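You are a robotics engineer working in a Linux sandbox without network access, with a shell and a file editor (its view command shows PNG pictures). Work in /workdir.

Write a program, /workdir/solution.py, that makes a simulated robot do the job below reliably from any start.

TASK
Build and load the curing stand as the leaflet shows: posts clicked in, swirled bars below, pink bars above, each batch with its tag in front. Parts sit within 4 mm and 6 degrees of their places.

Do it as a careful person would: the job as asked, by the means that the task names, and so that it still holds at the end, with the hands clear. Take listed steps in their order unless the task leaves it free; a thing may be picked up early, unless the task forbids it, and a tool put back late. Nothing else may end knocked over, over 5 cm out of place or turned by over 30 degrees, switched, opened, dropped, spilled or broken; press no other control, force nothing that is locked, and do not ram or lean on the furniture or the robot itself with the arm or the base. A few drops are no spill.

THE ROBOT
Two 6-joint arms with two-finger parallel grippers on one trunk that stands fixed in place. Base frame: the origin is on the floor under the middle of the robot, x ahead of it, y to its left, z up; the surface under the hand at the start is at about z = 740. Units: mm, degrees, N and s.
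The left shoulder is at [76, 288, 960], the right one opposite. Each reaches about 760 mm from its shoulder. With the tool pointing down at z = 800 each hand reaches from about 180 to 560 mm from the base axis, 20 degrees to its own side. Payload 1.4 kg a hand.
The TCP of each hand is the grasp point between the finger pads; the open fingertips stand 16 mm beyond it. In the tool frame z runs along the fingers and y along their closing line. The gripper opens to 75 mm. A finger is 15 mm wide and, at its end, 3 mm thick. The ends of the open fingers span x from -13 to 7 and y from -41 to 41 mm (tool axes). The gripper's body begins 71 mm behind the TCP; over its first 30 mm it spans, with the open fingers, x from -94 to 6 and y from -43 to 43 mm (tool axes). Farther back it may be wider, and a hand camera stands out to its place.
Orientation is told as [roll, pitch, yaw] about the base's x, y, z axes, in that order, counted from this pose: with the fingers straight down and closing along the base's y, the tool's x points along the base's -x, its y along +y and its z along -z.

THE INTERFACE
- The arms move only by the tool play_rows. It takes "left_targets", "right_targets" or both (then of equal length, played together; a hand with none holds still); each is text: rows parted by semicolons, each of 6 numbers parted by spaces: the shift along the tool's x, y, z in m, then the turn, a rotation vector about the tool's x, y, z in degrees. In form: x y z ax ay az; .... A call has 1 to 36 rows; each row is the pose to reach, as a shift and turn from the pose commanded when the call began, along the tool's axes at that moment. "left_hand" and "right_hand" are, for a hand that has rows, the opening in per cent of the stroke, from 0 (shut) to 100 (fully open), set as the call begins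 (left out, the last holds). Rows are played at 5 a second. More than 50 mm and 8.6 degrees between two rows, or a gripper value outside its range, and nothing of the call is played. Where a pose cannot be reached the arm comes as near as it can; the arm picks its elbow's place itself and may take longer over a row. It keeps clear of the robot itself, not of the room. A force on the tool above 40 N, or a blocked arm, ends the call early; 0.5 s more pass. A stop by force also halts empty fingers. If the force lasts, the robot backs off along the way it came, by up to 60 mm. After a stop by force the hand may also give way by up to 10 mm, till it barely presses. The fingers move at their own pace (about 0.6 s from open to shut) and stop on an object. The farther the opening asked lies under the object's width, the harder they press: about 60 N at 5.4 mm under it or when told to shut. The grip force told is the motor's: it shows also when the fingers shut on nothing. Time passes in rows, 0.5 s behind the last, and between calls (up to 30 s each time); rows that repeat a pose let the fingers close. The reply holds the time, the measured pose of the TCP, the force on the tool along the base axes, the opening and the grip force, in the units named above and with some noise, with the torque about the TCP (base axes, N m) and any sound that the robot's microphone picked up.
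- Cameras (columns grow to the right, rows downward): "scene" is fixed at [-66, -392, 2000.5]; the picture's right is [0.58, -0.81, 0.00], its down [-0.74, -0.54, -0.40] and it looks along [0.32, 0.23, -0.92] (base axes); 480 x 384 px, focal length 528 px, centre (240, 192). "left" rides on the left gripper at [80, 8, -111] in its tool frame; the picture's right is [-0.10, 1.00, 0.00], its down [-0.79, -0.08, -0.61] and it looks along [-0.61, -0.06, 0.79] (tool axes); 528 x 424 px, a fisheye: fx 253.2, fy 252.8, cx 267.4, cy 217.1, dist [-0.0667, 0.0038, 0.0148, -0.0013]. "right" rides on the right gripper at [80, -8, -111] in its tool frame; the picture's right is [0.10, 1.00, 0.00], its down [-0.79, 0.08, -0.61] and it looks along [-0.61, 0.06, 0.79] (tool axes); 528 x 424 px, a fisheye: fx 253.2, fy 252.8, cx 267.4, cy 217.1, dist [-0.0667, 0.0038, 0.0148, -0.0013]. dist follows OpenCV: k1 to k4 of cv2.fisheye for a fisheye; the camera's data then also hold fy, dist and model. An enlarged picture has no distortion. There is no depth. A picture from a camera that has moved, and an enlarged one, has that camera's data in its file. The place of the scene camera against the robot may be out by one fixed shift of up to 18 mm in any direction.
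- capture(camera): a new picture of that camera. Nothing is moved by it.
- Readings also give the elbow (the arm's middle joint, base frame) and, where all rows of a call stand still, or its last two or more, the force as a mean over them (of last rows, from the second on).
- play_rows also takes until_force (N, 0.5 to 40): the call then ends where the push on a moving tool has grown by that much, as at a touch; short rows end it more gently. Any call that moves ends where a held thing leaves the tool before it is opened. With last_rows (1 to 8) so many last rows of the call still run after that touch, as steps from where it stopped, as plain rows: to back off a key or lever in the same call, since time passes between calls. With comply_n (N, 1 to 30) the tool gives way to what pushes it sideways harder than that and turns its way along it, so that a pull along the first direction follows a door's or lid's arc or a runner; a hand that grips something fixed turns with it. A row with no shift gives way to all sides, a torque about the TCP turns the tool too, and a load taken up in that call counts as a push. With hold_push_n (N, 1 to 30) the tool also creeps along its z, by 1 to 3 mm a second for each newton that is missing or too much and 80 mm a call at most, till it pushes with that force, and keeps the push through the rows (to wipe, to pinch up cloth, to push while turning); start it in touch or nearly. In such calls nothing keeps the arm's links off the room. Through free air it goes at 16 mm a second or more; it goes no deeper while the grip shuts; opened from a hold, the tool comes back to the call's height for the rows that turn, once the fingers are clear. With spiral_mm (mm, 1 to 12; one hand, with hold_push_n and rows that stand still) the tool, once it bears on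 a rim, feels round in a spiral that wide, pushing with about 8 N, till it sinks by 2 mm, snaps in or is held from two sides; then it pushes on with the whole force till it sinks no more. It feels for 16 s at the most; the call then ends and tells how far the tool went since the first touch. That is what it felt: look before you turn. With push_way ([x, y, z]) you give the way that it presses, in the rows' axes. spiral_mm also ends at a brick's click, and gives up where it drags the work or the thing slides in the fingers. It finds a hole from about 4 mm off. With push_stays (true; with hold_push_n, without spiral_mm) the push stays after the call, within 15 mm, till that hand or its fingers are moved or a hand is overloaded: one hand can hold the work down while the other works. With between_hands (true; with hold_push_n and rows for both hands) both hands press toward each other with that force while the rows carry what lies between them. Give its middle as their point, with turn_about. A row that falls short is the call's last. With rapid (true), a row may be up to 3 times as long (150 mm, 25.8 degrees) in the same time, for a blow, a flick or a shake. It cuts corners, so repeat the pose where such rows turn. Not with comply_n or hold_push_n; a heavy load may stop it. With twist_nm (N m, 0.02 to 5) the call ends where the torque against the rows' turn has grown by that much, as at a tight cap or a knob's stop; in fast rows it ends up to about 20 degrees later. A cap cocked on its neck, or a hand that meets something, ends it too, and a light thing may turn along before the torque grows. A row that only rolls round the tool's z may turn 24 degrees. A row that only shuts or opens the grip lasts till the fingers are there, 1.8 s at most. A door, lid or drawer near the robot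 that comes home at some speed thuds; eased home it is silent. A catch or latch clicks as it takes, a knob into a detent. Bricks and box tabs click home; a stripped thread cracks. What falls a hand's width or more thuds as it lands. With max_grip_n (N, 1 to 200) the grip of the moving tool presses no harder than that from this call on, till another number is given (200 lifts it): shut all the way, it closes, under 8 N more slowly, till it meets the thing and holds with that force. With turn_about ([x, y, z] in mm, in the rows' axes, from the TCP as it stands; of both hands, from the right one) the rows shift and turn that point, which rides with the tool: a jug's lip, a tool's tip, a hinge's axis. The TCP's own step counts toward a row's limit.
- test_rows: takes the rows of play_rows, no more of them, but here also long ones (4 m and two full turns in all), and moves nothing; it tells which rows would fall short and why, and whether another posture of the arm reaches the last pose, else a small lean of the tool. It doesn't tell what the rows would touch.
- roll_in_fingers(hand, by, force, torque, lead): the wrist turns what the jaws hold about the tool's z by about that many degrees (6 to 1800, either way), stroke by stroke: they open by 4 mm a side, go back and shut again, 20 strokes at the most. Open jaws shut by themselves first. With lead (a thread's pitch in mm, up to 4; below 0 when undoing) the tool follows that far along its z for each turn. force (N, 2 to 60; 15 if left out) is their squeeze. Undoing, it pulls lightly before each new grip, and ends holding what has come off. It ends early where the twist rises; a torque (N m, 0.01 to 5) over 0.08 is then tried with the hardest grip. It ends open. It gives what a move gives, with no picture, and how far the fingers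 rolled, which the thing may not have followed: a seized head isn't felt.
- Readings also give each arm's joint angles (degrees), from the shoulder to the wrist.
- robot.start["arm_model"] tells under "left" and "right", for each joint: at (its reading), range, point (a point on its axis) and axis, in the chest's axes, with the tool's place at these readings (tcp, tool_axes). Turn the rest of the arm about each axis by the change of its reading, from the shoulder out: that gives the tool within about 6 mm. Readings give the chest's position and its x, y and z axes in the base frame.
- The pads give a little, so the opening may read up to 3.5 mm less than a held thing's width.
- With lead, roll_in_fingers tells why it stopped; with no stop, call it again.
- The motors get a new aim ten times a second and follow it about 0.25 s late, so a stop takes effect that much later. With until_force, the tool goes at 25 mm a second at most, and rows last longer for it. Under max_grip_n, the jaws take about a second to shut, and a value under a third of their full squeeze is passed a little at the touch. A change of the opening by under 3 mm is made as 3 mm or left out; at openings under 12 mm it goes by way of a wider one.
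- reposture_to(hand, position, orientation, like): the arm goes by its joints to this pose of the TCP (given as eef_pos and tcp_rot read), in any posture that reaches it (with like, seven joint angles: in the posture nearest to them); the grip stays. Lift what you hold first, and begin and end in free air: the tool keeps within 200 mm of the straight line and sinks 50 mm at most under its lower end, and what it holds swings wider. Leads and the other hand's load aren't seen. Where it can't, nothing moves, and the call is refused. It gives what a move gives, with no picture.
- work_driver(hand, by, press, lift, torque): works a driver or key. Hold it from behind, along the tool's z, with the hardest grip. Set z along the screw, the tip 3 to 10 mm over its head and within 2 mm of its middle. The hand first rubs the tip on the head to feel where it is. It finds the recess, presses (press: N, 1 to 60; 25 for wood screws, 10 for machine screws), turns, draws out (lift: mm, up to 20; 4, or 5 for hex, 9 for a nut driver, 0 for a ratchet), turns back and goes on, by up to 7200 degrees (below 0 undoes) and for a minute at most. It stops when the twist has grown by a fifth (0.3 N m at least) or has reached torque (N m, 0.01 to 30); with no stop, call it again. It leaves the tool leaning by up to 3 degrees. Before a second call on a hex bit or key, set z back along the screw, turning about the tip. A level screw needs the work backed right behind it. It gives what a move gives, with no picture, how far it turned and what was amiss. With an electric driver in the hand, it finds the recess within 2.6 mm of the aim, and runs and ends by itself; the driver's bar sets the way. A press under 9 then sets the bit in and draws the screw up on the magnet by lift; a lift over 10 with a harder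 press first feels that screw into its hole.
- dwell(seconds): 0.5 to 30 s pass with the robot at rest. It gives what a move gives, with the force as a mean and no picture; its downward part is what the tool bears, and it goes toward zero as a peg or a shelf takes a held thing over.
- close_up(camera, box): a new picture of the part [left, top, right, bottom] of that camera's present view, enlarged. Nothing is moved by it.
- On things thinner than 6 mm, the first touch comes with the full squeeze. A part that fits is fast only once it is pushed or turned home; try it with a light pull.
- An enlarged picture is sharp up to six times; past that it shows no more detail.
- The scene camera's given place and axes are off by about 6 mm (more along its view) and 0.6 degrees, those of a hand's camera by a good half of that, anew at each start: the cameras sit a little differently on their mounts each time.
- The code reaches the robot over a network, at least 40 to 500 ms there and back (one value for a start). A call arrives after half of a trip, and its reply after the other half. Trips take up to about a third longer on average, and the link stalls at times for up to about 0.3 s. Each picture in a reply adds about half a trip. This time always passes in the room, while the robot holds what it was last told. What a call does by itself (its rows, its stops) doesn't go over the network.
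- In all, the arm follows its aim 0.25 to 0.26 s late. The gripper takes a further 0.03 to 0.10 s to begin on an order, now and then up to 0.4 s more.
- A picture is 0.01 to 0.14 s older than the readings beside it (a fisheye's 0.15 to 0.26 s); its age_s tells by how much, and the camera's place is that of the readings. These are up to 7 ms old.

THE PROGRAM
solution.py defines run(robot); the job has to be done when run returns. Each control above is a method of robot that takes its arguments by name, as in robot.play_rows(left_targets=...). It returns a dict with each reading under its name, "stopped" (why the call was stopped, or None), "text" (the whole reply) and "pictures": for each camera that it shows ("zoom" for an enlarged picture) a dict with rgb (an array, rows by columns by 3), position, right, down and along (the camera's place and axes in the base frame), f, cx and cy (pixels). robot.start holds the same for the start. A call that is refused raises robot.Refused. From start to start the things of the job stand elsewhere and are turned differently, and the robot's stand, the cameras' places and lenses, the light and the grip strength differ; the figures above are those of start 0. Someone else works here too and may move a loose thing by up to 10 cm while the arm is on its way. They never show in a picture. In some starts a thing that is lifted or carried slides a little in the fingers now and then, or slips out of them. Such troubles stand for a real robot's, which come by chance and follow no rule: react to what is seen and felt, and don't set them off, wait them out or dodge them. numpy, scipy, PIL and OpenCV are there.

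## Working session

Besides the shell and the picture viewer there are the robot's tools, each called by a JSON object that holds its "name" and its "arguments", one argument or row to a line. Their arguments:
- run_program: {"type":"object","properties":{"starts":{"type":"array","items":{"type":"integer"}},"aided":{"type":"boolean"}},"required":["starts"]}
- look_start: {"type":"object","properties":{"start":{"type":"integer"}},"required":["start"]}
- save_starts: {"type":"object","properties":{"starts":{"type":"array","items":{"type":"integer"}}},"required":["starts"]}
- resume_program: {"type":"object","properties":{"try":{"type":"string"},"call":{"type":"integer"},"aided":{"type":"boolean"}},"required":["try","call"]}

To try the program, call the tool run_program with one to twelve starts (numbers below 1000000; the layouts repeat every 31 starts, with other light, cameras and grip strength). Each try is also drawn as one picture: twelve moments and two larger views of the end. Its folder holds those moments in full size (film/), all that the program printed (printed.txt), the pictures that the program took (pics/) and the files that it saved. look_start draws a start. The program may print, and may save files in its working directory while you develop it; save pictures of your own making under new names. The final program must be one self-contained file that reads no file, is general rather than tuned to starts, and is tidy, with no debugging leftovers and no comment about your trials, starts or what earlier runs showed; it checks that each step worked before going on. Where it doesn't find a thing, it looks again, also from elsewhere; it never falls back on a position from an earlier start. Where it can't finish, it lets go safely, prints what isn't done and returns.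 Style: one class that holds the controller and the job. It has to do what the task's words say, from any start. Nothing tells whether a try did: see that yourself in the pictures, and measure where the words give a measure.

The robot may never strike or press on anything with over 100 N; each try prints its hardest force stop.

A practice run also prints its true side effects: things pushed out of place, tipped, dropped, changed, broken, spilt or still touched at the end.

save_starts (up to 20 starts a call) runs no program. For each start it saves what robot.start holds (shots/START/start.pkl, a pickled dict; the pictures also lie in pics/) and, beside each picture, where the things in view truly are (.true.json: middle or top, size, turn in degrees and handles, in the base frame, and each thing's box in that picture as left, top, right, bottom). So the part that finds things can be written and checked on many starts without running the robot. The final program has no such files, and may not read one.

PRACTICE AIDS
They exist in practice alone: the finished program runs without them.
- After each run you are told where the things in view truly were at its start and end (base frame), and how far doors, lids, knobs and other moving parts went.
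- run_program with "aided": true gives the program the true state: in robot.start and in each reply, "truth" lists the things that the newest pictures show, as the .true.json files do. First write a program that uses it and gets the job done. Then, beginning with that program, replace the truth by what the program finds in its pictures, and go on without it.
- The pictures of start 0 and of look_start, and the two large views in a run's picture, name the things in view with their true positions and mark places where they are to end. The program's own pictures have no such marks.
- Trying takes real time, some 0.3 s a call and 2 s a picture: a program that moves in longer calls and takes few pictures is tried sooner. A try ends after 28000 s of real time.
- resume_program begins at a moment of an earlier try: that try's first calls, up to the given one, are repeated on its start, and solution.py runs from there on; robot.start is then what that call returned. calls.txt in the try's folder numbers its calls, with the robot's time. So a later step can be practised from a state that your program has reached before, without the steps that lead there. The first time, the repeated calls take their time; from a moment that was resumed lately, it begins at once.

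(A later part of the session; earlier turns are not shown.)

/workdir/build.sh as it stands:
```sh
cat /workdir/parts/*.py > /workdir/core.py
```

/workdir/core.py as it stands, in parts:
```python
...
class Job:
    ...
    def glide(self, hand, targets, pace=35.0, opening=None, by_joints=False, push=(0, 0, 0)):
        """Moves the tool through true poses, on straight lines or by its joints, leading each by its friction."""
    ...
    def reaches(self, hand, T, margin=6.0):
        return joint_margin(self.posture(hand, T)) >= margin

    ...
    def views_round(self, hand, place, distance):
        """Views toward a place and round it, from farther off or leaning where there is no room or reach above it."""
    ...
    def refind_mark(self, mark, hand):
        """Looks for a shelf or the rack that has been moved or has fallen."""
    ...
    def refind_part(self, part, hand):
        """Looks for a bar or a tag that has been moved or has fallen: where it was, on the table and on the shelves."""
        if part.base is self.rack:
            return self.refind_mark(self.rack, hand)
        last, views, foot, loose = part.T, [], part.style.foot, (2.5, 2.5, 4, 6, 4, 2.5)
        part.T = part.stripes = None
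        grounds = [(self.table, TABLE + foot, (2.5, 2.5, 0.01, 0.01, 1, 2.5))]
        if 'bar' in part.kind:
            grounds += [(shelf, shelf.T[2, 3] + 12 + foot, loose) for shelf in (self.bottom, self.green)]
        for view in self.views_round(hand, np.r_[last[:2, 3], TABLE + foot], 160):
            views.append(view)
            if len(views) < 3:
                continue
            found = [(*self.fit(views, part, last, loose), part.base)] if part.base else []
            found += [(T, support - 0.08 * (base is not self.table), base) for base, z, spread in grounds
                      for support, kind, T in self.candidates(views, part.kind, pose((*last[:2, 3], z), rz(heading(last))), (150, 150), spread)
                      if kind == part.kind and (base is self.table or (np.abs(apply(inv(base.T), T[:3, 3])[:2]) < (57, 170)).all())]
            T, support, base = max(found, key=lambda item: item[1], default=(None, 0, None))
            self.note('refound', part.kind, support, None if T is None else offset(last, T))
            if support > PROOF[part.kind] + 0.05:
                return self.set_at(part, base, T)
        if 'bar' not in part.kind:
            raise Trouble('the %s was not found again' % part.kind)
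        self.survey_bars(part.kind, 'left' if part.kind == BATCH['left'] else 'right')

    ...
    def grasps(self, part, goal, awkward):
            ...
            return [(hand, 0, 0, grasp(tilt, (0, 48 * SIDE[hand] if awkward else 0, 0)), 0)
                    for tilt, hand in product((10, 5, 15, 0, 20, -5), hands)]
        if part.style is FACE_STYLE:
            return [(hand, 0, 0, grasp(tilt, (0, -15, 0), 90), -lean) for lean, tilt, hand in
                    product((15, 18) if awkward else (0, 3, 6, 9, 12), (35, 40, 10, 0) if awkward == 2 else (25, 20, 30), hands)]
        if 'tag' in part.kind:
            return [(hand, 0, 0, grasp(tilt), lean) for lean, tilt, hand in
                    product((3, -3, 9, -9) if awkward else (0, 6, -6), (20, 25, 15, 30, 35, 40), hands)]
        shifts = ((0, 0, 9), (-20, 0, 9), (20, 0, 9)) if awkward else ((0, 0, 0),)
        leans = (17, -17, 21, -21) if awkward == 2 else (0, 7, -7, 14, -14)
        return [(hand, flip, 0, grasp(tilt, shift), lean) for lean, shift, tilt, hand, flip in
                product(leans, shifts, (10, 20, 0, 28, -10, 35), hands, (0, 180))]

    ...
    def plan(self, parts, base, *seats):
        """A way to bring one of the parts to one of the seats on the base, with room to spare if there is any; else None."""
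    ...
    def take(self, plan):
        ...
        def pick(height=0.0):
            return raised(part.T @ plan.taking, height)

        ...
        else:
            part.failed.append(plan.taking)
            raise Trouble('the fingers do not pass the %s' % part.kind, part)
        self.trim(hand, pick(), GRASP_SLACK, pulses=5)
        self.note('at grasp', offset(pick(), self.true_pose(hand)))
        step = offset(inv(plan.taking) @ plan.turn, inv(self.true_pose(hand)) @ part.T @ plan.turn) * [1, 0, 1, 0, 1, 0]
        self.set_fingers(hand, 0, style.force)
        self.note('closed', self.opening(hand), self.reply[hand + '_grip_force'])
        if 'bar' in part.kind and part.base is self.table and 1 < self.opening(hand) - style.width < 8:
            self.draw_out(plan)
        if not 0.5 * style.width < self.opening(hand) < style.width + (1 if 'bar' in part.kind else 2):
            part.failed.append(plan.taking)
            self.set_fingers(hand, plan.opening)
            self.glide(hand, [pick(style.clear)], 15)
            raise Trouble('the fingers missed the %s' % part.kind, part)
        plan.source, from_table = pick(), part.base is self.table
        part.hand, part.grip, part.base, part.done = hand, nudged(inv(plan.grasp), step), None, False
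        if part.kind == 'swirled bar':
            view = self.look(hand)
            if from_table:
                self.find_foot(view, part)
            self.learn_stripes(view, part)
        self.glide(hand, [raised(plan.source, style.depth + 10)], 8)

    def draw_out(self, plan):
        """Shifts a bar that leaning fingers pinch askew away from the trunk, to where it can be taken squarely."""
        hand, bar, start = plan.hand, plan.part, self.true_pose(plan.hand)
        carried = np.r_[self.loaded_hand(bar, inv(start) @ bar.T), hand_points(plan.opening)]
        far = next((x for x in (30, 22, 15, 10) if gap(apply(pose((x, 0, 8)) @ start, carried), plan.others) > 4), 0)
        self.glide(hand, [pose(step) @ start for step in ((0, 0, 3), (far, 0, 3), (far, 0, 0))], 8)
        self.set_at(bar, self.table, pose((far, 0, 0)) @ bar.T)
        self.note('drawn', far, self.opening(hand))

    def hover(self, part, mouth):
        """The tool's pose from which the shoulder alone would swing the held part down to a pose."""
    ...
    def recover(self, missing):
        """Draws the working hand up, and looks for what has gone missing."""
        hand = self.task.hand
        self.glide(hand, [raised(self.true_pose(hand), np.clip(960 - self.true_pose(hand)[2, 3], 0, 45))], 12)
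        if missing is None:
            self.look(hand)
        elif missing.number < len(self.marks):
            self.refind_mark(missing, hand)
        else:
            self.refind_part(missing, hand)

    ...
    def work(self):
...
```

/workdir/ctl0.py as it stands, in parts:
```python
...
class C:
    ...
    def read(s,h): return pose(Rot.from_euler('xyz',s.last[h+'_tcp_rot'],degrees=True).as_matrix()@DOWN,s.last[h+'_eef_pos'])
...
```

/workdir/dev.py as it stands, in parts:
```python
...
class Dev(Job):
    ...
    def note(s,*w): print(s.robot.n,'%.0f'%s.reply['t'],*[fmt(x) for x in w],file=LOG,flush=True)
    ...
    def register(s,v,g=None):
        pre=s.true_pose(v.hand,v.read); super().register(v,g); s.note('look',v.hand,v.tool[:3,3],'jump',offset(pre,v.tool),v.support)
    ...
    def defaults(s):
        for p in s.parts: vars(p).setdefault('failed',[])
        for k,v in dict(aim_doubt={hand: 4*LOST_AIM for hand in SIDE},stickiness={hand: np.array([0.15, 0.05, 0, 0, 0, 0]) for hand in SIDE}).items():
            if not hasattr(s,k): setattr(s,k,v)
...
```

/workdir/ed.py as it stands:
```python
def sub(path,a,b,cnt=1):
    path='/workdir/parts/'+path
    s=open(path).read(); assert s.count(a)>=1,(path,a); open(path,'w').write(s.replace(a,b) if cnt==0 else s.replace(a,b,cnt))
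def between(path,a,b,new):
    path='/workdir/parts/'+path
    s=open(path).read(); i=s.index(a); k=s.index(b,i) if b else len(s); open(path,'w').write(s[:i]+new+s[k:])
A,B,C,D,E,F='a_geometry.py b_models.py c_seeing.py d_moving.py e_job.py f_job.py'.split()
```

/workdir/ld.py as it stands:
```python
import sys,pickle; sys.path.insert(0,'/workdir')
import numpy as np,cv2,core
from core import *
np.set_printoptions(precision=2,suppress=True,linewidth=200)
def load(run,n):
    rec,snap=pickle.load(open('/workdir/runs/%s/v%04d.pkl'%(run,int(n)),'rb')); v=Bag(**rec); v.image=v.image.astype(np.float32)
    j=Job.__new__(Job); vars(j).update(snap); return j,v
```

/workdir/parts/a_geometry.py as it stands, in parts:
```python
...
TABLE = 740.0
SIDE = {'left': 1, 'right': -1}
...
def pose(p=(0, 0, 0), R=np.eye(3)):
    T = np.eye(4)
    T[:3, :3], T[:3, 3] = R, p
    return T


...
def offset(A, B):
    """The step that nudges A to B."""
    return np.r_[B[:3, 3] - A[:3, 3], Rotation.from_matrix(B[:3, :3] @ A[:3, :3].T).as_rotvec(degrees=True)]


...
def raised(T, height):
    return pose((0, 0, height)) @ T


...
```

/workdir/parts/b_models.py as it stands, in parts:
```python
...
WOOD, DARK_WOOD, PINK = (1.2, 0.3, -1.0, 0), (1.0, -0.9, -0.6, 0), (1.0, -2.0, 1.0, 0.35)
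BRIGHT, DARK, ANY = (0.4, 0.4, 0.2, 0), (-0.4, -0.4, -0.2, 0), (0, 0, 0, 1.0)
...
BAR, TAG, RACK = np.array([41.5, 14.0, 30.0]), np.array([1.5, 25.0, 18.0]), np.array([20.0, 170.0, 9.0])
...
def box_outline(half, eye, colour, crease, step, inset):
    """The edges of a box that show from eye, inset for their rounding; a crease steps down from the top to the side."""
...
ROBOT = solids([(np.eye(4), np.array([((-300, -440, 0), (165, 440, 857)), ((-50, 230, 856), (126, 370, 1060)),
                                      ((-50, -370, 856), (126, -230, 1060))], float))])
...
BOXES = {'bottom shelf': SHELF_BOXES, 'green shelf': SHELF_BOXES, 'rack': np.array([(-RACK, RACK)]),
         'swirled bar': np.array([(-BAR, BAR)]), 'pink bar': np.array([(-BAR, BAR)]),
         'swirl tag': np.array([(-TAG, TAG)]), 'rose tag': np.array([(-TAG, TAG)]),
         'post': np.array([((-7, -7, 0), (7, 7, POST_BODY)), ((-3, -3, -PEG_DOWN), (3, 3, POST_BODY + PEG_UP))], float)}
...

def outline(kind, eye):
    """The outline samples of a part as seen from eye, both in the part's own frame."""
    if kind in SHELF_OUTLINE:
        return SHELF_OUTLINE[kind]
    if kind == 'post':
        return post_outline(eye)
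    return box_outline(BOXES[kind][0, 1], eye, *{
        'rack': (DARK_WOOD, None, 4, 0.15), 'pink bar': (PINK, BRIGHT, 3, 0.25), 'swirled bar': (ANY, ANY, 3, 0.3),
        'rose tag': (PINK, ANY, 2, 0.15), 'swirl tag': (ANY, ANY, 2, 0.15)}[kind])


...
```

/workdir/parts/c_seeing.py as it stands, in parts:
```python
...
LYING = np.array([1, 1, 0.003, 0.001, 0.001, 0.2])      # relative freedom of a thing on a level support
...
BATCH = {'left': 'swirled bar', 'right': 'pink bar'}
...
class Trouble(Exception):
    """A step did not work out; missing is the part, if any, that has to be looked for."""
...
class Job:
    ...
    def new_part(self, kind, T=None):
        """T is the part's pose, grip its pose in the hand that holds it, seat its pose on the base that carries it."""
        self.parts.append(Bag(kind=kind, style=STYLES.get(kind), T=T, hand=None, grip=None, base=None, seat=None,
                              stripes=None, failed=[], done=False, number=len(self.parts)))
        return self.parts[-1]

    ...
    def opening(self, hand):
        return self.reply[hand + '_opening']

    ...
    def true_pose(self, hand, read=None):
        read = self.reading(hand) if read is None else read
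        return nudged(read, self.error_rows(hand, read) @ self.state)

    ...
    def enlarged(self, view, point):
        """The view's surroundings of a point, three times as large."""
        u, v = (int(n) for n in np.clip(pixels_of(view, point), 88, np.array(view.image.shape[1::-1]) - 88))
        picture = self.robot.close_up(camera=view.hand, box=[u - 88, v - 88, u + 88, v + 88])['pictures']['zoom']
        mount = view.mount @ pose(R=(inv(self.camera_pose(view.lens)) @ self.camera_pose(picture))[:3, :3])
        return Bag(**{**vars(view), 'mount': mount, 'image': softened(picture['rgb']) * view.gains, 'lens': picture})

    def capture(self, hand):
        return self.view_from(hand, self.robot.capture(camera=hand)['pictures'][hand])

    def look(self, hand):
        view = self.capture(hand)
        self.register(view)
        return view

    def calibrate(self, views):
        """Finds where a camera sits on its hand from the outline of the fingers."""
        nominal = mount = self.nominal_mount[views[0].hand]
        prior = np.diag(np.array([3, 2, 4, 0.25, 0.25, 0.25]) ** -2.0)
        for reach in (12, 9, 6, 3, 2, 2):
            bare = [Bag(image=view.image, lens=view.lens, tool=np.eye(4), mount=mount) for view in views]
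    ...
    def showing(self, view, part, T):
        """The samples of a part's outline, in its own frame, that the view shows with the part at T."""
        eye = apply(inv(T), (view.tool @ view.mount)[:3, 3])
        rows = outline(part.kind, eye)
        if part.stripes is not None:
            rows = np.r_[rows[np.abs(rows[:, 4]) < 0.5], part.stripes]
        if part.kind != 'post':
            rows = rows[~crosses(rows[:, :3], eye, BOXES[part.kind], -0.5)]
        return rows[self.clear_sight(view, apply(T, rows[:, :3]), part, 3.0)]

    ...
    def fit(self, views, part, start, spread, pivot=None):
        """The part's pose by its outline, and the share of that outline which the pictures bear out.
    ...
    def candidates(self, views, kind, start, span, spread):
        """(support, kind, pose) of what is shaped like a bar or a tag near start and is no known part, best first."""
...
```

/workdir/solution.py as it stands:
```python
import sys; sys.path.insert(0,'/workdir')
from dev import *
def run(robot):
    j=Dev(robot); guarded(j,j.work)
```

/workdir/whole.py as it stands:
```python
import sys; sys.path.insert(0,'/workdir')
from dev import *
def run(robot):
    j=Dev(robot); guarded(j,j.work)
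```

```bash
cd /workdir && cat > e17.py <<'EOF'
from ed import *
sub(C,'''    def look(self, hand):
        view = self.capture(hand)
        self.register(view)
        return view
''','''    def look(self, hand):
        """A registered view; one that shows nothing as expected is taken again once the arm has had time to settle."""
        view = self.capture(hand)
        self.register(view)
        if max(view.support.values(), default=0) < 0.6:
            self.reply = self.robot.dwell(seconds=1)
            view = self.capture(hand)
            self.register(view)
        return view
''')
sub(F,'''        hand = self.task.hand
        self.glide(hand, [raised(self.true_pose(hand), np.clip(960 - self.true_pose(hand)[2, 3], 0, 45))], 12)
''','''        hand, tool = self.task.hand, self.true_pose(self.task.hand)
        rise = next((z for z in (45, 30, 15) if tool[2, 3] + z < 960 and self.reaches(hand, raised(tool, z), 2)), 0)
        self.glide(hand, [raised(tool, rise)], 12)
''')
# where a part came from
sub(F,"        plan.source, from_table = pick(), part.base is self.table\n","        plan.source, from_table, part.origin = pick(), part.base is self.table, (part.base, part.seat)\n")
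sub(C,"stripes=None, failed=[], done=False,","origin=None, stripes=None, failed=[], done=False,")
sub(C,'''"""T is the part's pose, grip its pose in the hand that holds it, seat its pose on the base that carries it."""''',
'''"""T is the part's pose, grip its pose in the hand that holds it, seat its pose on the base that carries it.

        Its origin is the base and seat that it was taken from; failed lists the grasps that did not work."""''')
sub(E,'''        if part.base is self.rack:
            return self.refind_mark(self.rack, hand)
        last, views, foot, loose = part.T, [], part.style.foot, (2.5, 2.5, 4, 6, 4, 2.5)
''','''        if part.base is self.rack and len(part.failed) < 2:
            return self.refind_mark(self.rack, hand)
        last, views, foot, loose = part.T, [], part.style.foot, (2.5, 2.5, 4, 6, 4, 2.5)
        home, seat = (part.base, part.seat) if part.base else part.origin
''')
sub(E,'''        grounds = [(self.table, TABLE + foot, (2.5, 2.5, 0.01, 0.01, 1, 2.5))]
''','''        grounds = [] if part.kind == 'post' else [(self.table, TABLE + foot, (2.5, 2.5, 0.01, 0.01, 1, 2.5))]
''')
sub(E,'''            found = [(*self.fit(views, part, last, loose), part.base)] if part.base else []
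''','''            found = [(*self.fit(views, part, raised(home.T @ seat, z), loose), home) for z in (0, 6)]
''')
sub(E,"for view in self.views_round(hand, np.r_[last[:2, 3], TABLE + foot], 160):","for view in self.views_round(hand, np.r_[last[:2, 3], TABLE + foot], 160):")
sub(E,'"""Looks for a bar or a tag that has been moved or has fallen: where it was, on the table and on the shelves."""','"""Looks for a part that has been moved or has fallen: where it was, on the table and on the shelves."""')
# front bars
sub(F,"shifts = ((0, 0, 9), (-20, 0, 9), (20, 0, 9)) if awkward else ((0, 0, 0),)","shifts = [(x, 0, 9 * bool(awkward)) for x in (0, -20, 20, -31, 31)[:1 + 2 * awkward]]")
sub(F,'''        if 'bar' in part.kind and part.base is self.table and 1 < self.opening(hand) - style.width < 8:
            self.draw_out(plan)
        if not 0.5''','''        excess, drawn = self.opening(hand) - style.width, False
        if 'bar' in part.kind and part.base is self.table and (-4 if plan.brushing else 1) < excess < 8:
            drawn = self.draw_out(plan)
        if drawn or not 0.5''')
sub(F,"""        self.note('drawn', far, self.opening(hand))
""","""        self.note('drawn', far, self.opening(hand))
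        return far > 0
""")
sub(F,"raise Trouble('the fingers missed the %s' % part.kind, part)","raise Trouble('the fingers have no good hold of the %s' % part.kind, part)")
EOF
python3 e17.py && sh build.sh && sed -i "s/for p in s.parts: vars(p).setdefault('failed',\[\])/for p in s.parts: vars(p).setdefault('failed',[]); vars(p).setdefault('origin',None)/" dev.py
python3 - <<'EOF'
# offline: survey supports with the new candidates(), and tag fits in normal views with the crease
from ld import *
import glob,re,time
for run in ['042_start14','042_start17','042_start13','039_start95','042_start19']:
    ns=[int(l.split()[0]) for l in open('runs/%s/log.txt'%run) if ' bar pink bar' in l or ' bar swirled' in l]
    for n in sorted(set(ns))[:3]:
        got=[load(run,k) for k in range(n-4,n+1) if glob.glob('runs/%s/v%04d.pkl'%(run,k))][-3:]
        j=got[-1][0]; views=[v for _,v in got]; hand=views[0].hand; kind=BATCH[hand]
        for p in j.parts:
            if p.kind==kind: p.T=None
        start = pose((410, j.bottom.T[1, 3] + 250 * SIDE[hand], TABLE + BAR[2])); out=[]
        for s,k,T in j.candidates(views,kind,start,(270,150),2.5*LYING*[1,1,1,1,1,5]):
            if not any(np.linalg.norm(T[:2,3]-o[1])<20 for o in out): out.append((s,T[:2,3],k))
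        print(run,n,kind,' '.join('%s%.2f@%.0f'%(k[0],s,p[0]) for s,p,k in out))
EOF
```

```text
042_start14 12 swirled bar s0.95@347 s0.88@200 s0.81@284
042_start14 23 pink bar p0.97@591 p0.86@267 p0.83@211 p0.75@469 p0.74@402
042_start17 12 swirled bar s0.84@268 s0.83@186 s0.83@325
042_start17 25 pink bar p1.00@382 p0.98@523 p0.94@439 p0.93@325 p0.92@172 p0.90@261
042_start13 12 swirled bar s0.96@317 s0.89@269 s0.87@391 s0.85@204 s0.85@463
042_start13 23 pink bar p0.95@389 p0.94@324 p0.94@530 p0.90@260 p0.84@198 p0.76@445
039_start95 12 swirled bar s0.92@189 s0.84@269 s0.79@329
039_start95 23 pink bar p0.96@383 p0.94@264 p0.94@324 p0.92@185 p0.89@437 p0.86@506
042_start19 12 swirled bar s0.86@258
042_start19 23 pink bar p1.00@313 p0.99@440 p0.99@371 p0.92@311 p0.91@567 p0.91@500
042_start19 29 pink bar p0.99@311 p0.99@438 p0.96@370 p0.94@309 p0.92@565 p0.91@498
```

```bash
cd /workdir && cat > tg3.py <<'EOF'
import glob,os
from ld import *
for what in ('follow','result','cage','refound'):
  for kind in ('swirl tag','rose tag'):
    r=[]
    for f in sorted(glob.glob('runs/039*/log.txt')+glob.glob('runs/042*/log.txt')):
        done=set()
        for l in open(f):
            w=l.split()
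            if len(w)>5 and w[2]==what and (' '.join(w[3:5])==kind or what=='cage' and kind=='rose tag') and os.path.exists(f[:-7]+'v%04d.pkl'%int(w[0])) and w[0] not in done:
                done.add(w[0]); j,v=load(f[5:-8],int(w[0])); p=[q for q in j.parts if q.kind==kind][0]
                if p.T is None: continue
                if what=='cage': T,s=j.fit([v],p,v.tool@p.grip,(1,1,1.5,.5,2,.5),j.foot(p)); d=np.degrees(T[2,0])
                else: T,s=j.fit([v],p,p.T,p.style.spread if what=='follow' else (1,1,.5,.5,1,1)); d=np.linalg.norm(offset(p.T,T)[:3])
                r.append((float(w[-1]),s,d))
    if r: r=np.array(r); print(what,kind,len(r),'old',np.percentile(r[:,0],(0,10,50)),'new',np.percentile(r[:,1],(0,10,50)),'shift',np.percentile(np.abs(r[:,2]),(50,90,100)))
EOF
python3 tg3.py
```

```text
follow swirl tag 27 old [0.26 0.8  0.99] new [0.24 0.69 0.87] shift [0.32 2.26 2.69]
follow rose tag 33 old [0.67 0.78 0.98] new [0.75 0.83 0.97] shift [0.23 0.5  0.73]
result swirl tag 18 old [0.9  0.92 0.99] new [0.67 0.71 0.82] shift [0.96 1.41 1.82]
result rose tag 33 old [0.71 0.75 0.92] new [0.64 0.75 0.91] shift [0.84 1.28 2.3 ]
```

```bash
cd /workdir && cat > e18.py <<'EOF'
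from ed import *
f=A if 'def outline(kind' in open('parts/'+A).read() else B
sub(f,'''def outline(kind, eye):
    """The outline samples of a part as seen from eye, both in the part's own frame."""''','''def outline(kind, eye, enlarged=False):
    """The outline samples of a part as seen from eye, both in its own frame; a tag's crease shows only when enlarged."""''')
sub(f,"'rose tag': (PINK, ANY, 2, 0.15), 'swirl tag': (ANY, ANY, 2, 0.15)}","'rose tag': (PINK, crease, 2, 0.15), 'swirl tag': (ANY, crease, 2, 0.15)}")
sub(f,"    return box_outline(BOXES[kind][0, 1], eye, *{","    crease = ANY if enlarged else None\n    return box_outline(BOXES[kind][0, 1], eye, *{")
sub(C,"rows = outline(part.kind, eye)","rows = outline(part.kind, eye, view.lens.get('model') != 'fisheye')")
EOF
python3 e18.py && sh build.sh && python3 tg3.py && cp whole.py solution.py
```

```text
follow swirl tag 27 old [0.26 0.8  0.99] new [0.28 0.84 0.99] shift [0.29 0.38 1.98]
follow rose tag 33 old [0.67 0.78 0.98] new [0.9  0.95 1.  ] shift [0.17 0.36 0.45]
result swirl tag 18 old [0.9  0.92 0.99] new [0.78 0.9  0.99] shift [0.98 1.21 1.66]
result rose tag 33 old [0.71 0.75 0.92] new [0.85 0.93 0.97] shift [0.74 1.27 2.3 ]
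```

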